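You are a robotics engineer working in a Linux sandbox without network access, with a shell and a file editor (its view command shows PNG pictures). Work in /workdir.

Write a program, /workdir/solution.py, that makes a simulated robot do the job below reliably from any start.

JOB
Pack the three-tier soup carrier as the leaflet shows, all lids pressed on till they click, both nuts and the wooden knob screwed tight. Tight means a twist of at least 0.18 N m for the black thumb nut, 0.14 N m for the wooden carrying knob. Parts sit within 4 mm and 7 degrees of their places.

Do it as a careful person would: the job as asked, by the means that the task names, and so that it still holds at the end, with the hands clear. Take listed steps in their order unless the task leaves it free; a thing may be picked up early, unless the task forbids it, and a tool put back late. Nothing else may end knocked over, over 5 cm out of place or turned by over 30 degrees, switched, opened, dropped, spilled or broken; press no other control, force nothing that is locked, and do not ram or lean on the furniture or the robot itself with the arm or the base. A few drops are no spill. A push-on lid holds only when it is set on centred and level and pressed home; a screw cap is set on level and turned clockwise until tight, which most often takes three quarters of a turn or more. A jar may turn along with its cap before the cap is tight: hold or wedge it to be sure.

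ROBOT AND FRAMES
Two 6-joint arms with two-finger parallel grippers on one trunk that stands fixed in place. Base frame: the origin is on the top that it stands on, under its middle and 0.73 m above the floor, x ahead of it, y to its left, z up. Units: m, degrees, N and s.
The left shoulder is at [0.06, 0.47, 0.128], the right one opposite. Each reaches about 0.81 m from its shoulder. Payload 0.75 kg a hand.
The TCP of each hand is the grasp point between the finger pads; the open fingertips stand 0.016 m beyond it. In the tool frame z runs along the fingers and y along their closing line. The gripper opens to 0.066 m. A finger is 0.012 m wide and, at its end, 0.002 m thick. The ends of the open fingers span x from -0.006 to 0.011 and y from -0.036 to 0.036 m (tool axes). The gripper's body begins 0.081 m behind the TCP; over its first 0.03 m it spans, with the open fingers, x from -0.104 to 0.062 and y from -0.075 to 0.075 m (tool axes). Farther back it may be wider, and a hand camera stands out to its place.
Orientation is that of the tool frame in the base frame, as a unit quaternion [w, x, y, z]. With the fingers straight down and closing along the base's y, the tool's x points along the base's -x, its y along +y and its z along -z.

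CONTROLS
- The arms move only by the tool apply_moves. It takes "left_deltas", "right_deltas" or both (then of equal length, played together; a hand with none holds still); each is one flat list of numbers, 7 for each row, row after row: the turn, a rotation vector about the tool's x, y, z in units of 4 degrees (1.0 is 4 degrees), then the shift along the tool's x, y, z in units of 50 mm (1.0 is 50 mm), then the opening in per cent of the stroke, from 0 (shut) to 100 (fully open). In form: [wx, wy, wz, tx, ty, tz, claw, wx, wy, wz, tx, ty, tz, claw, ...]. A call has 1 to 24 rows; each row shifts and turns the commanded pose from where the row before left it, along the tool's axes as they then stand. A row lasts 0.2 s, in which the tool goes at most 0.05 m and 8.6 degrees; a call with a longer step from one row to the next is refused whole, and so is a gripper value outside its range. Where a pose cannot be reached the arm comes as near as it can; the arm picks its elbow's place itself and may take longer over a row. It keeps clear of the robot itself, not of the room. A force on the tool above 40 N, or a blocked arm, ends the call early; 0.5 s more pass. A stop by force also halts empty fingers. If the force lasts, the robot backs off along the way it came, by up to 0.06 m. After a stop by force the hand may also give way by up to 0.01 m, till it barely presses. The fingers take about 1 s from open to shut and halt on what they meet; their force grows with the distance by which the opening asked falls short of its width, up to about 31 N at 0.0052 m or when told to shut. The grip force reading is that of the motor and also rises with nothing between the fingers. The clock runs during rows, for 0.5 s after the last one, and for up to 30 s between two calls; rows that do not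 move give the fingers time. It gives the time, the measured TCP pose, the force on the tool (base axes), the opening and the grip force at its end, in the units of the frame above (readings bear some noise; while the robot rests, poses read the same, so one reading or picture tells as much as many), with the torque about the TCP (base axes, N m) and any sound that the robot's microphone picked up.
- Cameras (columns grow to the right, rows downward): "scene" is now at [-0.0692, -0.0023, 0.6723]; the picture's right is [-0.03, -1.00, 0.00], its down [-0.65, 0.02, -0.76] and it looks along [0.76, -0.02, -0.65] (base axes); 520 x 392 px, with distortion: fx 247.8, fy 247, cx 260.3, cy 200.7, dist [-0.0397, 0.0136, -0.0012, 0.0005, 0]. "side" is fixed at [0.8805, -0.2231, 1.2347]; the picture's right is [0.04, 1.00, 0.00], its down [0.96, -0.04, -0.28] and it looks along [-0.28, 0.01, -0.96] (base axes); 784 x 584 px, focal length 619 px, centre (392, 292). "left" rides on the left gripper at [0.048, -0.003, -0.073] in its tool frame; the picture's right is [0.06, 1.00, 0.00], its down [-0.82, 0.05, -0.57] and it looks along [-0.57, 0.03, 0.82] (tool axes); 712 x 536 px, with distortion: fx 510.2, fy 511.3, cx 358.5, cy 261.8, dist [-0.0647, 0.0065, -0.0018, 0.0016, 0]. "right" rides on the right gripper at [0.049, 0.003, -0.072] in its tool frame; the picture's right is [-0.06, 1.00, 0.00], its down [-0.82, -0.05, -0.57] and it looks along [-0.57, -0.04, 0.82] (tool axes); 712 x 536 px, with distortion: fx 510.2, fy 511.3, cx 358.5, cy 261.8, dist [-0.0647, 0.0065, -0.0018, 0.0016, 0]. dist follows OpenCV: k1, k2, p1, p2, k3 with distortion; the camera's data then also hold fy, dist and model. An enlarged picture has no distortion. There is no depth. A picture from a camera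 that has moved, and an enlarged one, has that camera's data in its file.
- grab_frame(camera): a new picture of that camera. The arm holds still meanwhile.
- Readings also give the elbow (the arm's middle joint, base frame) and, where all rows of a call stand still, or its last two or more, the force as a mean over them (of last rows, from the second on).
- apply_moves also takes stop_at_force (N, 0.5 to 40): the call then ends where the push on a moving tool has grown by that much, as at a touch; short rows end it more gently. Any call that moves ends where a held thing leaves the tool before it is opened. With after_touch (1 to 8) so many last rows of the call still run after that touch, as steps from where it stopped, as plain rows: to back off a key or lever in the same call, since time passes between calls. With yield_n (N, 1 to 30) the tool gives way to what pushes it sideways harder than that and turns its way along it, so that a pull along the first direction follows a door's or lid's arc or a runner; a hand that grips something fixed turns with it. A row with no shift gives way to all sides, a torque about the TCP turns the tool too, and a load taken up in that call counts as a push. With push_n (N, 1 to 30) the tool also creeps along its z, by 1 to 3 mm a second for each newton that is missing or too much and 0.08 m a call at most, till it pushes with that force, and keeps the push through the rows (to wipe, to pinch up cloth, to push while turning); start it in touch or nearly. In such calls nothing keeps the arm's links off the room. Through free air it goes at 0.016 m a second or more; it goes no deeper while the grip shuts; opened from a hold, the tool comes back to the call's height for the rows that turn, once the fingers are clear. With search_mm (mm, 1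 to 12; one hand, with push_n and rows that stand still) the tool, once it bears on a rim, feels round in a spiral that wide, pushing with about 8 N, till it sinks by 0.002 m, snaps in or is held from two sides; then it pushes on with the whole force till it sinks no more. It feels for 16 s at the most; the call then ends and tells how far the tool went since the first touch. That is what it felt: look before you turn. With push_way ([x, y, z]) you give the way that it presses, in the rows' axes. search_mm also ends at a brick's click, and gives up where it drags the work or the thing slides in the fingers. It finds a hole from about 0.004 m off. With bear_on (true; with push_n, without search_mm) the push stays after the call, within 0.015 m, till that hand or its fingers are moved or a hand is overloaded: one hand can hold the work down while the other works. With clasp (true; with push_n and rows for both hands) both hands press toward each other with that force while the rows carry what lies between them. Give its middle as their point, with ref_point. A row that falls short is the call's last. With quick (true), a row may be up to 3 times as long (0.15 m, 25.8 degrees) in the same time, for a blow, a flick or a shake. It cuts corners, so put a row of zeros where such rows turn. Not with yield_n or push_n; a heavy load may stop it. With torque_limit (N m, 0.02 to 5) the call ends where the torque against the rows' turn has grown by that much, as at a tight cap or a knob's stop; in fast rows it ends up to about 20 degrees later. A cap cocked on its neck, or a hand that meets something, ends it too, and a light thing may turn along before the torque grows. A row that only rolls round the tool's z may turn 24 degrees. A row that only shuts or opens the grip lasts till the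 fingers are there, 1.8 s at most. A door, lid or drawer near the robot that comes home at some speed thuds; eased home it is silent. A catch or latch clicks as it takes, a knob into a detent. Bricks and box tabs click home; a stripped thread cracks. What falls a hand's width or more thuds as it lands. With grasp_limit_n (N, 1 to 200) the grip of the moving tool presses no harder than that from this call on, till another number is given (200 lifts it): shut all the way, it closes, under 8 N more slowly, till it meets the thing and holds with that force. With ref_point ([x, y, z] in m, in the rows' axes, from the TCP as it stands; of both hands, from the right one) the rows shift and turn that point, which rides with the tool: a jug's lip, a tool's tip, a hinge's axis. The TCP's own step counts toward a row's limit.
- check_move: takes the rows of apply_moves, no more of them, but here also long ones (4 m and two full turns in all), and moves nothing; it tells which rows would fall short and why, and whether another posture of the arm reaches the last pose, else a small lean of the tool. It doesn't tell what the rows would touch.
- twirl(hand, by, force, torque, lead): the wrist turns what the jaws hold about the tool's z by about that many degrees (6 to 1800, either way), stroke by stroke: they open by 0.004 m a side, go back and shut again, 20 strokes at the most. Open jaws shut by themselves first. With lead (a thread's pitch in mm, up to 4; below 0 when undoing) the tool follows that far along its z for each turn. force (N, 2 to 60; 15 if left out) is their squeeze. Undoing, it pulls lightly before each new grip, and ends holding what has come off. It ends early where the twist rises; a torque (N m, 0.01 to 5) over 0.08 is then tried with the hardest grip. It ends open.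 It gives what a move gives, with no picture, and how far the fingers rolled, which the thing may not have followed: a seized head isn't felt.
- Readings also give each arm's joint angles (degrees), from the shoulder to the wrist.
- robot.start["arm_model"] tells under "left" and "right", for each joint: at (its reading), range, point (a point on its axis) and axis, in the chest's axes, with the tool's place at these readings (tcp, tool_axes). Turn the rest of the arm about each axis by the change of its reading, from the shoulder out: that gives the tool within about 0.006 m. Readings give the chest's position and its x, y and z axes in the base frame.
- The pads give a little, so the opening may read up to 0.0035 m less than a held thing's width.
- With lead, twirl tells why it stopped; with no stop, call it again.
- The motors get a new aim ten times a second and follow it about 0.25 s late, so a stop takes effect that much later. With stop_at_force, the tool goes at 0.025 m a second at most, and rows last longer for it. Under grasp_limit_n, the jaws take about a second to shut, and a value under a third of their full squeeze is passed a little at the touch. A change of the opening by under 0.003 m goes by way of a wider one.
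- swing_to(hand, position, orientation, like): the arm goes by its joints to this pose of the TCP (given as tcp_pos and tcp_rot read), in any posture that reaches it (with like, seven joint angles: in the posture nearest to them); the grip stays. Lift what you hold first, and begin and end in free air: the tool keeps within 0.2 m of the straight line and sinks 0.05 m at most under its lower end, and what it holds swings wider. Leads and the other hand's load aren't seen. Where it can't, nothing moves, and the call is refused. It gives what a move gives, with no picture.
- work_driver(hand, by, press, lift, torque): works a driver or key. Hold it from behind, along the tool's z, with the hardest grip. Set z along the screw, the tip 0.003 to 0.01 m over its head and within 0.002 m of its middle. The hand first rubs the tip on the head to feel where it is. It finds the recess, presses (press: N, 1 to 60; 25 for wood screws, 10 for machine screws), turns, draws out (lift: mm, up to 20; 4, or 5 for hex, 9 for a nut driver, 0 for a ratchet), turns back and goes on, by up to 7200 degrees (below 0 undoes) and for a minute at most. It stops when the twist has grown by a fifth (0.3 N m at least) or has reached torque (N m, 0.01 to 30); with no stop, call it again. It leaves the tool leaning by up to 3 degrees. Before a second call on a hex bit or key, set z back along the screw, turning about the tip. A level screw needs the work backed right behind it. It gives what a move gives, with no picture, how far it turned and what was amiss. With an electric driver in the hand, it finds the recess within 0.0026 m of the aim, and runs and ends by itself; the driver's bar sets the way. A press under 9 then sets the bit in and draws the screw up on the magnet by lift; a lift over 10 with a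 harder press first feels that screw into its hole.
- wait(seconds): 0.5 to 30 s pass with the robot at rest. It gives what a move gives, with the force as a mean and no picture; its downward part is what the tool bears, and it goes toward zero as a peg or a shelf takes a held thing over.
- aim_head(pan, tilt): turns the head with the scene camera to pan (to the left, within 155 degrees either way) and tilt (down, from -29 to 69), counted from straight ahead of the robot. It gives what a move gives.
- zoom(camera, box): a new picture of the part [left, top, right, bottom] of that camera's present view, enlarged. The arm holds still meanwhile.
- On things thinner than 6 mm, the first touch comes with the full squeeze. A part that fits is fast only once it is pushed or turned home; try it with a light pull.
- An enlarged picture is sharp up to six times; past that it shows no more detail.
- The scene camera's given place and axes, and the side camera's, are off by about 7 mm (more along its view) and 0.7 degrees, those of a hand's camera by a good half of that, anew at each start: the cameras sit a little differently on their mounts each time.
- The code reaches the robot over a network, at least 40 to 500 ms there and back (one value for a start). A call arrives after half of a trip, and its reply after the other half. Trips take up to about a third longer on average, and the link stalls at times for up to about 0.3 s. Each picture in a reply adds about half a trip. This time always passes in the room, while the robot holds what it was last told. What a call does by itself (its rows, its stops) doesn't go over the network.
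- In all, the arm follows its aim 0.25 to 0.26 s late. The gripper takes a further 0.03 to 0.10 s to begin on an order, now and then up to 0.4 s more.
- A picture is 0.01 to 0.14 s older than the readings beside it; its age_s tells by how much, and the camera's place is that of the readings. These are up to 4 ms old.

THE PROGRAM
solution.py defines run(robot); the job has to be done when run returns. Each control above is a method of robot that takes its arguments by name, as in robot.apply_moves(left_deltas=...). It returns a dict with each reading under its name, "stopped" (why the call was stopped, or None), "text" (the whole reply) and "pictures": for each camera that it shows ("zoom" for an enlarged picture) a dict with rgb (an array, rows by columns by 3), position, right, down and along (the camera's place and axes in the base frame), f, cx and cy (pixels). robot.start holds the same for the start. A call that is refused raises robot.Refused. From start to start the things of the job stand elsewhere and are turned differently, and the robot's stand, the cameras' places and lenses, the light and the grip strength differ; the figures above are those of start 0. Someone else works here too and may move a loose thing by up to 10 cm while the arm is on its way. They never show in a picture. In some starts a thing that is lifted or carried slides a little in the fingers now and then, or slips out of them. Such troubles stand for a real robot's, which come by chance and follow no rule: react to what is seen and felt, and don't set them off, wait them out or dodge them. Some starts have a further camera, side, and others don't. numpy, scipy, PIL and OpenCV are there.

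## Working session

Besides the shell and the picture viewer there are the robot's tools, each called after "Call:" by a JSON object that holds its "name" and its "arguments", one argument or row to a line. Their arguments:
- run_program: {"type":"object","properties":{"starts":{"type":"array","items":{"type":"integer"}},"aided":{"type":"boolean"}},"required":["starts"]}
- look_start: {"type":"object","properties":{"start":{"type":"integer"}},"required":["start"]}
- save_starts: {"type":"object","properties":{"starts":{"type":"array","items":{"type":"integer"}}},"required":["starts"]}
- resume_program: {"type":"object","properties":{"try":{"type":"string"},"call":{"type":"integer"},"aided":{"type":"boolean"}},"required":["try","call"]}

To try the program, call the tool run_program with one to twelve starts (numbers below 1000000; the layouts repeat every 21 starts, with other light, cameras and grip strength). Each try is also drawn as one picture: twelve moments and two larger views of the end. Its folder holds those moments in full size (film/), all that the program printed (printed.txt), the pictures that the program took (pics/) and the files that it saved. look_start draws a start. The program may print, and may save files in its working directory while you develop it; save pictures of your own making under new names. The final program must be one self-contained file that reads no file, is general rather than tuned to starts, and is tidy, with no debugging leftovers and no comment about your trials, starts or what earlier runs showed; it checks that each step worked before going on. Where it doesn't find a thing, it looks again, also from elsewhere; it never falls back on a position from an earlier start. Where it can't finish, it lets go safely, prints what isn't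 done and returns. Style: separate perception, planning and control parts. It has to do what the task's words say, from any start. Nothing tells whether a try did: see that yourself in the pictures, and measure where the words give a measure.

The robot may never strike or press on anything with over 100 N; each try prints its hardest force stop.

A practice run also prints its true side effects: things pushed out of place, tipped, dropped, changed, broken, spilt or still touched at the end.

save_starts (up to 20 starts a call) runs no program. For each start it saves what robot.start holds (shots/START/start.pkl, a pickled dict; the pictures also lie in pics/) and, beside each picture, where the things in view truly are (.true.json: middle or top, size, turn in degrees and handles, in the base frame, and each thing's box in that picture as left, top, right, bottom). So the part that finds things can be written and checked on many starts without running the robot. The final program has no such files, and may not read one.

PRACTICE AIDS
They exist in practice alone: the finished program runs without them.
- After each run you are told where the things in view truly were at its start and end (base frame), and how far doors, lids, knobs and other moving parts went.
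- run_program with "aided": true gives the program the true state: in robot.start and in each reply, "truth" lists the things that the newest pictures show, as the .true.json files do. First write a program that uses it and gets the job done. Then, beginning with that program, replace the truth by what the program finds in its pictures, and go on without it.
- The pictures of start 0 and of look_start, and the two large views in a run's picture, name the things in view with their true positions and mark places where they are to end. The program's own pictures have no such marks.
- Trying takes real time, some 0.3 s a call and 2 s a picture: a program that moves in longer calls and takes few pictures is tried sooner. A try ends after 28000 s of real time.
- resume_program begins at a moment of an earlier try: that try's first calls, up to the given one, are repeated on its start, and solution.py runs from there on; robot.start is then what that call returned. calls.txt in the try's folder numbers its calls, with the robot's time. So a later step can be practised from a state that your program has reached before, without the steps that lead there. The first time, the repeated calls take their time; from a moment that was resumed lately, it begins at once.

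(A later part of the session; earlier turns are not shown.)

```bash
cd /workdir && cat src/a_geometry.py src/b_kinematics.py
```

```text
"""Packs the three-tier soup carrier.

The file has five parts: geometry, perception, planning, control and the job.
Lengths are in metres and angles in radians; shapes are drawn in millimetres.
A pose is a 4 x 4 matrix, and a small change of one is (shift, turn) in base axes.
"""
import itertools

import cv2
import numpy as np
from scipy.spatial import ConvexHull
from scipy.spatial.transform import Rotation

MM = 0.001
DEG = np.pi / 180
UP = np.array([0.0, 0.0, 1.0])
SIDES = ("left", "right")


# =============================================================================
# Geometry: poses and solids
# =============================================================================

def norm(v):
    return np.sqrt(np.einsum("...i,...i", v, v))


def unit(v):
    return v / np.maximum(norm(v), 1e-12)[..., None]


def wrap(angle, period=2 * np.pi):
    return (angle + period / 2) % period - period / 2


def skew(v):
    return np.array([[0, -v[2], v[1]], [v[2], 0, -v[0]], [-v[1], v[0], 0]])


def rot_x(a):
    c, s = np.cos(a), np.sin(a)
    return np.array([[1, 0, 0], [0, c, -s], [0, s, c]])


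def rot_y(a):
    c, s = np.cos(a), np.sin(a)
    return np.array([[c, 0, s], [0, 1, 0], [-s, 0, c]])


def rot_z(a):
    c, s = np.cos(a), np.sin(a)
    return np.array([[c, -s, 0], [s, c, 0], [0, 0, 1]])


def rotation(vector):
    return cv2.Rodrigues(np.asarray(vector, float))[0]


def rotation_vector(matrix):
    return Rotation.from_matrix(matrix).as_rotvec()


def make_pose(position=(0, 0, 0), axes=None):
    pose = np.eye(4)
    pose[:3, 3] = position
    if axes is not None:
        pose[:3, :3] = axes
    return pose


def inverse(pose):
    return make_pose(-pose[:3, :3].T @ pose[:3, 3], pose[:3, :3].T)


def apply(pose, points):
    return np.asarray(points, float) @ pose[:3, :3].T + pose[:3, 3]


def shifted(pose, shift):
    return make_pose(pose[:3, 3] + shift, pose[:3, :3])


def changed(pose, change):
    return make_pose(pose[:3, 3] + change[:3], rotation(change[3:]) @ pose[:3, :3])


def difference(pose, origin):
    """The change that takes origin to pose."""
    return np.r_[pose[:3, 3] - origin[:3, 3], rotation_vector(pose[:3, :3] @ origin[:3, :3].T)]


def lever(arm):
    """Maps a change of one pose to that of another, fixed to it at the end of arm."""
    matrix = np.eye(6)
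    matrix[:3, 3:] = -skew(arm)
    return matrix


def yaw_of(pose):
    return np.arctan2(pose[1, 0], pose[0, 0])


def tilt_of(pose):
    return np.arccos(np.clip(pose[2, 2], -1, 1))


def along_line(a, b, step):
    count = max(int(norm(b - a) / step), 1)
    return a + (np.arange(count)[:, None] + 0.5) / count * (b - a)


class Lathe:
    """A solid of revolution about z; its (radius, height) profile runs anticlockwise."""

    def __init__(self, profile, at=(0, 0)):
        self.profile = np.array(profile, float) * MM
        self.at = np.array([*at, 0.0]) * MM
        self.spans = np.roll(self.profile, -1, 0) - self.profile
        self.normals = unit(self.spans[:, ::-1] * [1, -1])
        radius, heights = self.profile[:, 0].max(), self.profile[:, 1]
        self.low = self.at + [-radius, -radius, heights.min()]
        self.high = self.at + [radius, radius, heights.max()]

    def edges(self, eye, step):
        """Yields points and tangents of the outlines and creases seen from eye."""
        eye = eye - self.at
        reach, bearing = np.hypot(eye[0], eye[1]), np.arctan2(eye[1], eye[0])
        for i, (r, z) in enumerate(self.profile):
            before, after = self.normals[i - 1], self.normals[i]
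            if r > 0:
                a = np.linspace(0, 2 * np.pi, max(int(2 * np.pi * r / step), 12), endpoint=False)
                out = reach * np.cos(a - bearing) - r
                seen = [n[0] * out + n[1] * (eye[2] - z) > 0 for n in (before, after)]
                convex = before[0] * after[1] > before[1] * after[0]
                a = a[(seen[0] ^ seen[1]) & convex | seen[0] & seen[1] & (before @ after < 0.75)]
                c, s = np.cos(a), np.sin(a)
                yield np.c_[r * c, r * s, z + 0 * a] + self.at, np.c_[-s, c, 0 * a]
            if after[0] > 0.01:
                grazing = (r - after[1] * (eye[2] - z) / after[0]) / max(reach, 1e-9)
                if abs(grazing) < 1:
                    for a in bearing + np.arccos(grazing) * np.array([1, -1]):
                        plane = np.array([[np.cos(a), np.sin(a), 0], UP])
                        start, span = self.profile[i] @ plane + self.at, self.spans[i] @ plane
                        points = along_line(start, start + span, step)
                        yield points, np.tile(unit(span), (len(points), 1))

    def surface(self, step):
        """Points all over the surface."""
        stations = [start + span * share for start, span in zip(self.profile, self.spans)
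                    for share in np.linspace(0, 1, int(norm(span) / step) + 1, endpoint=False)]
        return np.vstack([ring(r / MM, z / MM, int(2 * np.pi * r / step) + 1) for r, z in stations]) + self.at

    def hides(self, eye, points):
        """Tells for each point whether its line to the eye cuts the solid."""
        p, d = (points - self.at)[:, None], (eye - points)[:, None]
        (r, z), (dr, dz) = self.profile.T, self.spans.T
        flat = np.abs(dz) < 1e-9
        slope = dr / np.where(flat, 1, dz)
        r0, r1 = r + slope * (p[..., 2] - z), slope * d[..., 2]
        dd, pd, pp = (np.sum(u[..., :2] * v[..., :2], -1) for u, v in ((d, d), (p, d), (p, p)))
        a, b, c = dd - r1 * r1, pd - r0 * r1, pp - r0 * r0
        with np.errstate(invalid="ignore", divide="ignore"):
            t = (z - p[..., 2]) / d[..., 2]
            share = (np.sqrt(pp + t * (2 * pd + t * dd)) - r) / dr
            cut = flat & (t > 0) & (t < 1) & (share >= 0) & (share <= 1)
            root = np.sqrt(b * b - a * c)
            for t in ((-b - root) / a, (-b + root) / a):
                share = (p[..., 2] + t * d[..., 2] - z) / dz
                cut |= ~flat & (t > 0) & (t < 1) & (share >= 0) & (share <= 1)
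        return cut.any(1)

    def distance(self, points):
        """Signed distance of each point from the surface."""
        p = points - self.at
        p = np.c_[norm(p[:, :2]), p[:, 2]][:, None] - self.profile
        share = np.clip(np.sum(p * self.spans, -1) / np.sum(self.spans ** 2, -1), 0, 1)
        gaps = norm(p - share[..., None] * self.spans)
        on_axis = self.profile[:, 0] + np.abs(self.spans[:, 0]) == 0
        share = p[..., 1] / (self.spans[:, 1] + 1e-15)
        crossings = (share >= 0) & (share < 1) & (share * self.spans[:, 0] > p[..., 0])
        return gaps[:, ~on_axis].min(1) * (1 - 2 * (crossings.sum(1) % 2))


class Hull:
    """The convex solid around some corners."""

    def __init__(self, corners):
        self.corners = np.array(corners, float) * MM
        self.low, self.high = self.corners.min(0), self.corners.max(0)
        hull = ConvexHull(self.corners)
        self.planes = np.unique(hull.equations.round(7), axis=0)
        ends, faces = [], []
        for i, (triangle, neighbours) in enumerate(zip(hull.simplices, hull.neighbors)):
            for k, j in enumerate(neighbours):
                if i < j and hull.equations[i, :3] @ hull.equations[j, :3] < 0.99999:
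                    ends.append(self.corners[np.delete(triangle, k)])
                    faces.append(hull.equations[[i, j]])
        self.ends, self.faces = np.array(ends), np.array(faces)
        self.sharp = np.sum(self.faces[:, 0, :3] * self.faces[:, 1, :3], 1) < 0.75

    def edges(self, eye, step):
        seen = (self.faces @ np.r_[eye, 1] > 0).sum(1)
        for a, b in self.ends[(seen == 1) | (seen == 2) & self.sharp]:
            points = along_line(a, b, step)
            yield points, np.tile(unit(b - a), (len(points), 1))

    def surface(self, step):
        """Points on the edges, and on the faces at half the density."""
        grid = np.stack(np.meshgrid(*(np.arange(a + step / 2, b, 2 * step)
                                      for a, b in zip(self.low, self.high))), -1).reshape(-1, 3)
        heights = grid @ self.planes[:, :3].T + self.planes[:, 3]
        faces = grid - heights.max(1)[:, None] * self.planes[heights.argmax(1), :3]
        faces = faces[(np.abs(heights.max(1) + step) < step) & (self.distance(faces) < 1e-6)]
        return np.vstack([self.corners, faces, *(along_line(a, b, step) for a, b in self.ends)])

    def hides(self, eye, points, margin=0.0):
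        start = points @ self.planes[:, :3].T + self.planes[:, 3] - margin
        rate = (eye - points) @ self.planes[:, :3].T + 1e-15
        t = -start / rate
        return np.where(rate < 0, t, 0).max(1, initial=0) < np.where(rate > 0, t, 1).min(1, initial=1)

    def distance(self, points):
        return (points @ self.planes[:, :3].T + self.planes[:, 3]).max(1)


class Balls:
    """Equal balls around some centres, given in metres."""

    def __init__(self, centres, radius):
        self.centres, self.radius = centres, radius
        self.low, self.high = centres.min(0) - radius, centres.max(0) + radius

    def hides(self, eye, points, margin=0.0):
        ahead = unit(points - eye) @ (self.centres - eye).T
        aside = norm(self.centres - eye) ** 2 - ahead ** 2
        between = (ahead > self.radius) & (ahead < norm(points - eye)[:, None])
        return (between & (aside < (self.radius + margin) ** 2)).any(1)

    def distance(self, points):
        return norm(points[:, None] - self.centres).min(1) - self.radius


def ring(radius, height, count=12):
    a = (np.arange(count) + 0.5) * 2 * np.pi / count
    return np.c_[radius * np.cos(a), radius * np.sin(a), height + 0 * a] * MM


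def box(xs, ys, zs):
    return Hull(list(itertools.product(xs, ys, zs)))


def tube(inner, outer, bottom, top, at=(0, 0)):
    return Lathe([(inner, bottom), (outer, bottom), (outer, top), (inner, top)], at)


class Shape:
    """A union of solids."""

    def __init__(self, *solids):
        self.solids = solids
        self.low = np.min([s.low for s in solids], 0)
        self.high = np.max([s.high for s in solids], 0)
        self.middle = (self.low + self.high) / 2
        self.radius = norm(self.high - self.low) / 2

    def edges(self, pose, eye, step):
        pieces = [e for s in self.solids for e in s.edges(apply(inverse(pose), eye), step)]
        points, tangents = (np.vstack(column) for column in zip(*pieces))
        return apply(pose, points), tangents @ pose[:3, :3].T

    def surface(self, step):
        return np.vstack([solid.surface(step) for solid in self.solids])

    def hides(self, pose, eye, points, **margin):
        back = inverse(pose)
        eye, points = apply(back, eye), apply(back, points)
        rays = unit(points - eye)
        hidden = np.zeros(len(points), bool)

        def near(thing):
            middle = (thing.low + thing.high) / 2 - eye
            size = norm(thing.high - thing.low) / 2 + 2 * sum(margin.values())
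            return (middle @ middle - (rays @ middle) ** 2 < size ** 2) & ~hidden

        if near(self).any():
            for solid in self.solids:
                test = near(solid)
                if test.any():
                    hidden[test] = solid.hides(eye, points[test] - 0.6 * MM * rays[test], **margin)
        return hidden

    def distance(self, pose, points, limit):
        """The least distance of the points from the shape, or limit if they are farther off."""
        points = apply(inverse(pose), points)
        points = points[np.all((points > self.low - limit) & (points < self.high + limit), 1)]
        least = limit
        for solid in self.solids if len(points) else ():
            near = points[np.all((points > solid.low - limit) & (points < solid.high + limit), 1)]
            if len(near):
                least = min(least, solid.distance(near).min())
        return least
from a_geometry import *

# -----------------------------------------------------------------------------
# The arms and the hands
# -----------------------------------------------------------------------------

UPPER_ARM = np.array([0.05955, 0.0, 0.3])
FOREARM = 0.3
WRIST_TO_TCP = 0.19974
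TOOL_AXES = rot_y(np.pi / 2)
JOINT_LOW = np.array([-120, -95, 27, -150, -95, -172]) * DEG
JOINT_HIGH = np.array([120, 68, 168, 150, 121, 172]) * DEG
LINK_RADIUS = 0.04
CAMERA_IN_TOOL = np.array([0.048, 0.0, -0.073])
CAMERA_PITCH = 35 * DEG
FULL_OPENING = 0.0659
TIP = np.array([0.004, 0.0, 0.0155])

# Sections through a finger: its z, its span in x, and its span in y from the tip's inner face.
FINGER_SECTIONS = ((15.5, (-1.2, 9.2), (0, 1.8)), (-33, (-19, 18.5), (4.5, 23.5)),
                   (-42, (-24, 28), (5.5, 26)), (-55, (-29, 29), (7, 27)), (-81, (-22, 22), (7, 27)))


def finger_shape(sign):
    corners = [[(x, sign * y, z) for x in xs for y in ys] for z, xs, ys in FINGER_SECTIONS]
    return Shape(Hull(np.vstack(corners[:2])), Hull(np.vstack(corners[1:])))


def slab(outline, half_width):
    return Hull([(x, y, z) for x, z in outline for y in (-half_width, half_width)])


FINGERS = {sign: finger_shape(sign) for sign in (1, -1)}
PALM = Shape(
    Hull([(x * sx, y * sy, z) for x, y, z in ((22, 75, -81), (22, 75, -112), (24, 25, -81), (33, 25, -122))
          for sx in (1, -1) for sy in (1, -1)]),
    slab([(40, -79), (53, -70), (62, -83), (49, -92)], 12),
    slab([(-101.5, -95.7), (-63.5, -113.5), (-73, -134), (-111, -116.5)], 22),
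    slab([(-25, -112), (-66, -120), (-73, -140), (-25, -150)], 16),
    box((-32, 32), (-30, 30), (-175, -120)))


def hand_solids(tool, opening):
    """The shapes of a hand, each with its pose."""
    return [(shape, tool @ make_pose([0, sign * opening / 2, 0])) for sign, shape in FINGERS.items()] + [(PALM, tool)]


class Chain:
    """The nominal kinematics of one arm, with the same joint signs on both sides."""

    def __init__(self, shoulder):
        self.shoulder = np.array(shoulder, float)

    def links(self, q):
        """The tool's pose, and a point on and the direction of each joint's axis."""
        waist = rot_z(q[0])
        upper = waist @ rot_y(q[1])
        fore = upper @ rot_y(q[2] - np.pi / 2)
        rolled = fore @ rot_x(q[3])
        hand = rolled @ rot_y(q[4])
        elbow = self.shoulder + upper @ UPPER_ARM
        wrist = elbow + fore[:, 0] * FOREARM
        tool = make_pose(wrist + hand[:, 0] * WRIST_TO_TCP, hand @ rot_x(q[5]) @ TOOL_AXES)
        points = np.array([self.shoulder, self.shoulder, elbow, wrist, wrist, wrist])
        axes = np.array([UP, waist[:, 1], waist[:, 1], fore[:, 0], rolled[:, 1], hand[:, 0]])
        return tool, points, axes

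    def tool(self, q):
        return self.links(q)[0]

    def bones(self, q):
        """Points along the upper arm and the forearm."""
        _, shoulder, elbow, wrist, _, _ = self.links(q)[1]
        return np.vstack([np.linspace(shoulder, elbow, 7, endpoint=False), np.linspace(elbow, wrist, 9)])

    def jacobian(self, q):
        tool, points, axes = self.links(q)
        return np.vstack([np.cross(axes, tool[:3, 3] - points).T, axes.T])

    def weight_torques(self, q, load=None):
        """The torque of gravity on each joint; load is (mass, place in the tool frame)."""
        tool, points, axes = self.links(q)
        masses = [(0.8, 0.3 * points[1] + 0.7 * points[2], 2), (0.85, 0.4 * points[2] + 0.6 * points[3], 3),
                  (0.95, apply(tool, [-0.012, 0, -0.13]), 6)]
        if load is not None:
            masses.append((load[0], apply(tool, load[1]), 6))
        torques = np.zeros(6)
        for mass, place, count in masses:
            arms = place - points[:count]
            torques[:count] += 9.81 * mass * (arms[:, 0] * axes[:count, 1] - arms[:, 1] * axes[:count, 0])
        return torques

    def joints(self, tool):
        """The elbow-up joint angles for a tool pose, or None if it is out of reach."""
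        hand = tool[:3, :3] @ TOOL_AXES.T
        wrist = tool[:3, 3] - hand[:, 0] * WRIST_TO_TCP - self.shoulder
        span, upper = norm(wrist), norm(UPPER_ARM)
        if not 0.05 < span < upper + FOREARM:
            return None
        crook = np.arctan2(UPPER_ARM[0], UPPER_ARM[2])
        waist = np.arctan2(wrist[1], wrist[0])
        lift = np.arccos((upper ** 2 + span ** 2 - FOREARM ** 2) / (2 * upper * span))
        shoulder = np.arctan2(norm(wrist[:2]), wrist[2]) - lift - crook
        elbow = np.arccos((span ** 2 - upper ** 2 - FOREARM ** 2) / (2 * upper * FOREARM)) + crook
        rest = (rot_z(waist) @ rot_y(shoulder + elbow - np.pi / 2)).T @ hand
        return np.array([waist, shoulder, elbow, np.arctan2(rest[1, 0], -rest[2, 0]),
                         np.arccos(np.clip(rest[0, 0], -1, 1)), np.arctan2(rest[0, 1], rest[0, 2])])
```

```bash
cd /workdir && cat src/c_parts.py
```

```text
from b_kinematics import *

# -----------------------------------------------------------------------------
# The kinds of things on the table, each drawn with its foot at the origin
# -----------------------------------------------------------------------------

ROD_X = 74
BOARD_TOP = 0.009
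BOARD_HALF = np.array([0.165, 0.165])


class Kind:
    """What things of one kind have in common.

    paints: colours, each with points of the surface that show it.
    period: the turn after which the thing looks the same; 0 if it is round.
    foot: the radius of the face that it stands on.
    """

    def __init__(self, name, count, solids, paints, period=0.0, foot=0.0, mass=0.02):
        self.name, self.count, self.period, self.foot, self.mass = name, count, period, foot * MM, mass
        self.shape = Shape(*solids)
        self.paints = {colour: np.vstack(points) for colour, points in paints.items()}
        self.radius = self.shape.high[:2].max()
        self.height = self.shape.high[2]
        self.surface = self.shape.surface(self.shape.radius / 8)


def tin(name, colour, fittings, mass, **paints):
    body = Lathe([(0, 0), (56, 0), (56.5, 4.4), (60.5, 4.4), (60.5, 50), (57.3, 50), (57.3, 5), (0, 5)])
    ears = [tube(7.4, 10.3, 37, 41.7, (x, 0)) for x in (ROD_X, -ROD_X)]
    paints = {colour: [ring(60.5, 16), ring(60.5, 30)], "steel": [ring(57.3, 44)], **paints}
    return Kind(name, 1, [body, *ears, *fittings], paints, np.pi, 56, mass)


def strip(start, end):
    return np.linspace(start, end, 8) * MM


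FRAME = Kind("frame", 1, [
    Lathe([(0, 0), (85, 0), (86, 1), (86, 7), (85, 8), (0, 8)]),
    *(Lathe([(0, 8), (5, 8), (5, 170), (2.8, 170), (2.8, 187), (0, 187)], (x, 0)) for x in (ROD_X, -ROD_X)),
    box((-10, 10), (-79.4, -68.3), (8, 42)), box((-7.4, 7.4), (-76.8, -70.9), (41.9, 42.01))],
    {"steel": [ring(30, 8), ring(60, 8)]}, 2 * np.pi, 85, 1.4)
BLUE_TIN = tin("blue tin", "blue", [box((-57.5, 57.5), (-1.25, 1.25), (5, 24.4)),
                                    box((-1.25, 1.25), (-57.5, 57.5), (5, 24.4))], 0.15)
GREEN_TIN = tin("green tin", "green", [*(tube(22.3, 25.4, 5, 10.2, (x, 0)) for x in (28, -28)),
                                       *(tube(10.8, 14, 5, 16, (0, y)) for y in (39, -39))], 0.15)
RED_TIN = tin("red tin", "red", [tube(0, 57.4, 6, 31)], 0.3, yellow=[ring(20, 31), ring(42, 31)])
STEEL_LID = Kind("steel lid", 1, [
    Lathe([(0, 0), (56.4, 0), (56.4, 5), (60.3, 5), (60.3, 7.1), (14, 7.1), (14, 23.2), (13, 24.2), (0, 24.2)])],
    {"steel": [ring(35, 7.1), ring(52, 7.1)], "black": [ring(14, 16), ring(7, 24.2)]}, foot=56.4, mass=0.1)
YOKE = Kind("yoke", 1, [
    box((-88, 88), (-12, 12), (0, 4.3)), tube(0, 2.8, 4.3, 17),
    *(tube(0, 4.2, 4.2, 4.31, (x, 0)) for x in (ROD_X, -ROD_X))],
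    {"steel": [strip((-62, y, 4.3), (62, y, 4.3)) for y in (-6, 6)]}, np.pi, mass=0.08)
SPOON = Kind("spoon", 1, [
    box((-6, 6), (-1.5, 1.5), (0, 103)),
    Hull([(r * x * 16, y, 123.5 + r * z * 23.5) for x, z, _ in ring(1000, 0, 24)
          for r, y in ((1, 0), (0.7, 2.2), (0.7, -2.2))])], {}, np.pi)
POT_LID = Kind("pot lid", 2, [Lathe([(0, 0), (24.6, 0), (24.6, 13.4), (23.1, 15.2), (0, 15.2)])],
               {"orange": [ring(10, 15.2), ring(19, 15.2), ring(24.6, 8)]}, foot=24.6)
POT = Kind("pot", 2, [Lathe([(0, 0), (21.1, 0), (21.1, 29.4), (17.9, 29.4), (17.9, 20.5), (0, 20.5)])],
           {"white": [ring(21.1, 23), ring(19.5, 29.4)], "chutney": [ring(9, 20.5)]}, foot=21.1, mass=0.04)
ROLL = Kind("roll", 4, [Lathe([(0, 0), (14.6, 0), (18.9, 5), (19.5, 13), (17.1, 21), (12, 27.5), (0, 30)])],
            {"crust": [ring(17.1, 21), ring(12, 27.5), ring(5, 29)]}, foot=16)
KNOB = Kind("knob", 1, [Lathe([(0, 0), (13, 0), (18, 12.2), (19, 24), (15.9, 31), (9, 33.8), (0, 33.8)])],
            {"brown": [ring(18.3, 16), ring(17.5, 27.5), ring(8, 33.8)]}, foot=13)
PHIAL = Kind("phial", 2, [Lathe([(0, 0), (9.4, 0), (9.4, 26.9), (10, 26.9), (10, 37), (9, 38), (0, 38)])],
             {"yellow": [ring(9.4, 10), ring(9.4, 20)], "black": [ring(10, 32), ring(5, 38)]}, foot=9.4)
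NUT = Kind("nut", 2, [Lathe([(3, 0), (13.6, 0), (14.4, 1), (14.4, 13.4), (13.6, 14.4), (3, 14.4)])],
           {"black": [ring(14.4, 7), ring(10, 14.4)]}, foot=14)
PART_KINDS = (FRAME, BLUE_TIN, GREEN_TIN, RED_TIN, STEEL_LID, YOKE, SPOON, POT_LID, POT, ROLL, KNOB, PHIAL, NUT)

BOARD = Kind("board", 2, [box((-165, 165), (-165, 165), (0, 9))],
             {"wood": [strip((-150, y, 9), (150, y, 9)) for y in (-150, -75, 0, 75, 150)]}, np.pi)
```

```bash
cd /workdir && cat src/d_vision.py
```

```text
from c_parts import *

# =============================================================================
# Perception: pictures
# =============================================================================

# Ranges of hue (degrees), saturation and brightness, the last as a share of the table's.
COLOURS = {
    "blue": ((200, 250), (0.2, 1), (0.1, 1.3)), "green": ((70, 140), (0.3, 1), (0.1, 1.2)),
    "red": ((-10, 15), (0.5, 1), (0.2, 2)), "orange": ((10, 28), (0.45, 1), (0.7, 3)),
    "crust": ((28, 42), (0.45, 0.85), (0.5, 2)), "yellow": ((42, 68), (0.5, 1), (0.3, 2)),
    "chutney": ((70, 170), (0.1, 1), (0.2, 1.5)), "brown": ((0, 25), (0.25, 0.8), (0.15, 0.8)),
    "wood": ((18, 36), (0.3, 0.75), (0.5, 1.8)), "black": (None, (0, 0.4), (0, 0.55)),
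    "steel": (None, (0, 0.25), (0.4, 9)), "white": (None, (0, 0.35), (0.55, 9))}
TABLE_TINT = np.array([1.0, 0.955, 0.84])
OPPONENT_COLOURS = np.array([[0.33, 0.34, 0.33], [0.8, -0.8, 0], [0.35, 0.35, -0.7]], np.float32)
DIRECTIONS = 12
FINEST_GRAIN = 0.3 * MM
HAND_MARGIN = 0.8 * MM


class Pinhole:
    """A picture without distortion: rgb, f, centre and the camera's pose."""

    @property
    def eye(self):
        return self.pose[:3, 3]

    @property
    def size(self):
        return np.array(self.rgb.shape[1::-1])

    def depth(self, points):
        return (points - self.eye) @ self.pose[:3, 2]

    def project(self, points):
        return (points - self.eye) @ self.pose[:3, :2] * self.f / np.maximum(self.depth(points), MM)[..., None] + self.centre

    def shows(self, points):
        pixels = self.project(points)
        return np.all((pixels > 2) & (pixels < self.size - 3), -1) & (self.depth(points) > 0.02)

    def ray(self, pixel):
        return self.pose[:3, :3] @ np.r_[(pixel - self.centre) / self.f, 1]

    def at_height(self, pixel, height):
        ray = self.ray(pixel)
        return self.eye + ray * (height - self.eye[2]) / min(ray[2], -0.01)

    def bounds(self, points, border):
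        """The corners of the part of the picture that holds the points."""
        pixels = self.project(points)
        return [np.clip(corner, 0, self.size).astype(int) for corner in (pixels.min(0) - border, pixels.max(0) + border)]


class View(Pinhole):
    """A picture, with the arms' joints and openings at its time."""

    def __init__(self, picture, camera, postures):
        self.camera, self.postures = camera, postures
        self.f, self.centre = picture["f"], np.array([picture["cx"], picture["cy"]]) - 0.5
        self.rgb = np.asarray(picture["rgb"], np.uint8)
        if np.any(picture.get("dist", 0)):
            lens, plain = (np.array([[self.f, 0, self.centre[0]], [0, fy, self.centre[1]], [0, 0, 1]])
                           for fy in (picture.get("fy", self.f), self.f))
            maps = cv2.initUndistortRectifyMap(lens, np.array(picture["dist"]), None, plain, self.size, cv2.CV_32FC1)
            self.rgb = cv2.remap(self.rgb, *maps, cv2.INTER_CUBIC, borderMode=cv2.BORDER_REPLICATE)
        self.read_pose = self.pose = read_camera_pose(picture)
        self.robot = []

    def visible(self, points, things):
        """Tells which points are in the picture and hidden neither by things nor by the robot."""
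        seen = self.shows(points)
        for solids, margin in ((things, {}), (self.robot, {"margin": HAND_MARGIN})):
            for shape, pose in solids:
                if seen.any():
                    seen[seen] = ~shape.hides(pose, self.eye, points[seen], **margin)
        return seen


def read_camera_pose(picture):
    u, _, v = np.linalg.svd(np.c_[picture["right"], picture["down"], picture["along"]])
    return make_pose(picture["position"], u @ v)


def table_colour(views, spots):
    """The table's colour as one camera shows it, from the paler half of its lit spots."""
    pixels = np.vstack([view.rgb[tuple(view.project(spots[view.shows(spots)]).astype(int).T[::-1])]
                        for view in views]).astype(float)
    pixels = pixels[pixels.max(1) > 0.6 * np.percentile(pixels.max(1), 80)]
    saturation = 1 - pixels.min(1) / pixels.max(1)
    return np.median(pixels[saturation < np.median(saturation)], 0)


def edge_weight(gx, gy, normal):
    """How clearly colour gradients show an edge with that normal, from 0 to 1."""
    nx, ny = normal[..., :1], normal[..., 1:]
    strength = np.maximum(norm(gx * nx + gy * ny) - 1.5 * norm(gy * nx - gx * ny) - 0.5, 0)
    return strength / (strength + 2.5)


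class Patch(Pinhole):
    """A part of a view, scaled down, in which edges and colours are sought."""

    def __init__(self, view, low, high, scale):
        self.view, self.pose = view, view.pose
        self.rgb = cv2.resize(view.rgb[low[1]:high[1], low[0]:high[0]].astype(np.float32), None,
                              fx=scale, fy=scale, interpolation=cv2.INTER_AREA)
        self.f, self.centre = view.f * scale, (view.centre - low + 0.5) * scale - 0.5
        smooth = cv2.transform(cv2.GaussianBlur(self.rgb, (0, 0), 0.8), OPPONENT_COLOURS)
        self.gradients = [cv2.Sobel(smooth, -1, dx, 1 - dx, scale=1 / 8) for dx in (1, 0)]
        self.maps = {}

    def outline(self, shape, pose, things, spacing):
        """The visible edge points of a shape, their pixels, their normals there, and their share of all."""
        points, tangents = shape.edges(pose, self.eye, spacing * norm(apply(pose, shape.middle) - self.eye) / self.f)
        own = ~shape.hides(pose, self.eye, points)
        seen = self.view.visible(points[own], things) & self.shows(points[own])
        points, tangents = points[own][seen], tangents[own][seen]
        pixels = self.project(points)
        normals = unit(self.project(points + 1e-4 * tangents) - pixels)[:, ::-1] * [1, -1]
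        return points, pixels, normals, len(points) / max(len(seen), 1)

    def peaks(self, pixels, normals, reach):
        """The offsets and weights of the clearest edges along each normal."""
        steps = np.arange(-reach - 0.5, reach + 0.6, 0.5)
        places = (pixels[:, None] + steps[:, None] * normals[:, None]).astype(np.float32)
        gx, gy = (cv2.remap(g, places, None, cv2.INTER_CUBIC) for g in self.gradients)
        slope = norm(gx * normals[:, None, :1] + gy * normals[:, None, 1:])
        before, here, after = slope[:, :-2], slope[:, 1:-1], slope[:, 2:]
        weights = edge_weight(gx, gy, normals[:, None])[:, 1:-1] * ((here > before) & (here >= after))
        offsets = steps[1:-1] + 0.25 * (before - after) / np.minimum(before + after - 2 * here, -1e-6)
        best = np.argsort(-weights, 1)[:, :3]
        return np.take_along_axis(offsets, best, 1), np.take_along_axis(weights, best, 1)

    def map(self, key):
        """How well each pixel shows a colour (by name) or an edge (by the number of its direction)."""
        if key not in self.maps:
            if key in COLOURS:
                balanced = self.rgb * (TABLE_TINT / self.view.camera.table_colour).astype(np.float32)
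                channels = cv2.split(cv2.cvtColor(cv2.GaussianBlur(balanced, (0, 0), 0.8), cv2.COLOR_RGB2HSV))
                excess = 0
                for channel, limits, slack in zip(channels, COLOURS[key], (5, 0.1, 0.12)):
                    if limits:
                        off = np.abs(wrap(channel - np.mean(limits), 360)) - np.ptp(limits) / 2
                        excess = excess + (np.maximum(off, 0) / slack) ** 2
                self.maps[key] = np.exp(-excess)
            else:
                normal = rot_z(key * np.pi / DIRECTIONS)[:2, 0].astype(np.float32)
                self.maps[key] = cv2.GaussianBlur(edge_weight(*self.gradients, normal), (0, 0), 1)
        return self.maps[key]

    def sweep(self, keys, pixels, reach):
        """The sum of the maps at the pixels, for each shift of them within reach."""
        total = np.zeros((2 * reach + 1, 2 * reach + 1), np.float32)
        for key, (x, y) in zip(keys, np.rint(pixels).astype(int) - reach):
            piece = self.map(key)[max(y, 0):y + 2 * reach + 1, max(x, 0):x + 2 * reach + 1]
            top, left = max(-y, 0), max(-x, 0)
            total[top:top + piece.shape[0], left:left + piece.shape[1]] += piece
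        return total

    def sweep_edges(self, pixels, normals, reach):
        keys = np.rint(np.arctan2(normals[:, 1], normals[:, 0]) * DIRECTIONS / np.pi).astype(int) % DIRECTIONS
        return self.sweep(keys, pixels, reach) / max(len(pixels), 1)

    def sweep_colours(self, kind, pose, things, reach):
        """How well the colours of a thing agree with the picture, for each shift within reach."""
        agreement = np.ones((2 * reach + 1, 2 * reach + 1))
        for colour, points in kind.paints.items():
            points = points[self.view.visible(points, [(kind.shape, pose), *things]) & self.shows(points)]
            agreement *= (self.sweep([colour] * len(points), self.project(points), reach) + 0.5) / (len(points) + 1)
        return agreement ** (1 / max(len(kind.paints), 1))


def in_the_way(view, things, middle, radius):
    """Those of the things that may hide something of a ball."""
    way, span = unit(middle - view.eye), norm(middle - view.eye)
    offsets = [apply(pose, shape.middle) - view.eye for shape, pose in things]
    return [thing for thing, offset in zip(things, offsets)
            if norm(offset - way * np.clip(offset @ way, 0, span)) < thing[0].radius + radius]


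def patch_around(view, kind, pose, border, grain):
    """The patch that shows a thing with a border, at about grain a pixel; None if it is out of view."""
    points = apply(pose, kind.surface[::3])
    points = points[view.shows(points)]
    if len(points) < 8:
        return None
    pixel = np.median(view.depth(points)) / view.f
    scale = min(pixel / grain, 1.0)
    return Patch(view, *view.bounds(points, border / pixel + 10 / scale), scale)


def top_shift(scores):
    """The best score of a sweep and its shift."""
    row, column = np.unravel_index(scores.argmax(), scores.shape)
    return scores[row, column], np.array([column, row]) - len(scores) // 2


def rough_shift(view, kind, pose, prior, things):
    """The likeliest change of a pose that puts the thing's outline on edges of the view."""
    middle = apply(pose, kind.shape.middle)
    across = (view.pose[:3, :2] - np.outer(view.pose[:3, 2], (view.project(middle) - view.centre) / view.f)).T
    across = across @ lever(middle - pose[:3, 3])[:3]
    spread = across @ prior @ across.T
    radius = 3.5 * np.sqrt(np.linalg.eigvalsh(spread)[1])
    patch = radius > 3 * MM and patch_around(view, kind, pose, radius, max(radius / 25, kind.shape.radius / 70))
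    if not patch:
        return np.zeros(6)
    pixel = max(patch.depth(middle), 0.05) / patch.f
    reach = int(radius / pixel) + 1
    _, pixels, normals, _ = patch.outline(kind.shape, pose, things, 4)
    shifts = np.stack(np.meshgrid(*[np.arange(-reach, reach + 1) * pixel] * 2), -1)
    penalty = 0.006 * np.sum(shifts @ np.linalg.inv(spread) * shifts, -1)
    shift = top_shift(patch.sweep_edges(pixels, normals, reach) - penalty)[1] * pixel
    return prior @ across.T @ np.linalg.solve(spread, shift)


class Fit:
    """The pose near a given one at which a thing's edges best match some views.

    quality tells how much of the visible outline lies on edges, seen how much of it is visible.
    """

    def __init__(self, views, kind, pose, prior, things):
        self.quality = self.seen = 0.0
        middle = apply(pose, kind.shape.middle)
        self.kind, self.things = kind, {view: in_the_way(view, things, middle, kind.shape.radius + 0.02) for view in views}
        self.change = rough_shift(views[0], kind, pose, prior, self.things[views[0]]) if len(views) == 1 else np.zeros(6)
        self.pose = changed(pose, self.change)
        grain = max(FINEST_GRAIN if len(views) == 1 else 0.7 * MM, kind.shape.radius / 300)
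        self.patches = [patch for view in views if (patch := patch_around(view, kind, self.pose, 3 * MM, grain))]
        stiffness = np.linalg.inv(prior)
        for reach, spacing, widths in ((6, 6, (3, 2.4, 1.9, 1.5, 1.2)), (3, 4, (1.2, 1.0, 0.85, 0.7, 0.7))):
            slopes, offsets, weights = self.measure(reach, spacing)
            if len(slopes) < 12:
                self.quality = self.seen = 0.0
                return
            step = np.zeros(6)
            for width in widths:
                shares = weights * np.exp(-0.5 * ((offsets - (slopes @ step)[:, None]) / width) ** 2)
                self.quality = np.sqrt(shares.max(1)).mean()
                shares /= (shares.sum(1, keepdims=True) + 0.15) * 2 * width
                self.information = slopes.T * shares.sum(1) @ slopes
                step = np.linalg.solve(self.information + stiffness,
                                       slopes.T @ np.sum(shares * offsets, 1) - stiffness @ self.change)
            self.change = self.change + step
            self.pose = changed(pose, self.change)
        self.surprise = np.sqrt(self.change @ stiffness @ self.change)

    def measure(self, reach, spacing):
        """For each outline point, how it moves across its edge with the pose, and the edges near it."""
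        rows, self.seen = [(np.zeros((0, 6)), np.zeros((0, 3)), np.zeros((0, 3)))], 0.0
        for patch in self.patches:
            points, pixels, normals, share = patch.outline(self.kind.shape, self.pose, self.things[patch.view], spacing)
            if len(points):
                pull = np.c_[normals * patch.f, -np.sum(normals * (pixels - patch.centre), 1)]
                pull = pull @ patch.pose[:3, :3].T / patch.depth(points)[:, None]
                rows.append((np.c_[pull, np.cross(points - self.pose[:3, 3], pull)], *patch.peaks(pixels, normals, reach)))
                self.seen += share
        return [np.vstack(column) for column in zip(*rows)]

    def colour(self):
        """How well the thing's colours agree with the views at the fitted pose."""
        return np.mean([patch.sweep_colours(self.kind, self.pose, self.things[patch.view], 0)[0, 0]
                        for patch in self.patches] or [0.0])


def align(view, things):
    """The camera pose, turned by up to some degrees, at which the things best match the view."""
    patch = Patch(view, (0, 0), view.size, 0.4)
    best = (0.0, view.pose)
    for roll in np.arange(-8, 8.1, 1.0) * DEG:
        patch.pose = view.pose @ make_pose(axes=rot_z(roll))
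        pixels, normals = (np.vstack(column) for column in zip(
            *(patch.outline(shape, pose, [], 4)[1:3] for shape, pose in things)))
        if len(pixels) > 40:
            score, shift = top_shift(patch.sweep_edges(pixels, normals, int(0.2 * patch.f)))
            middle = pixels.mean(0)
            turn = np.cross(unit(patch.ray(middle + shift)), unit(patch.ray(middle)))
            best = max(best, (score, changed(patch.pose, np.r_[0, 0, 0, turn])), key=lambda pair: pair[0])
    return best
```

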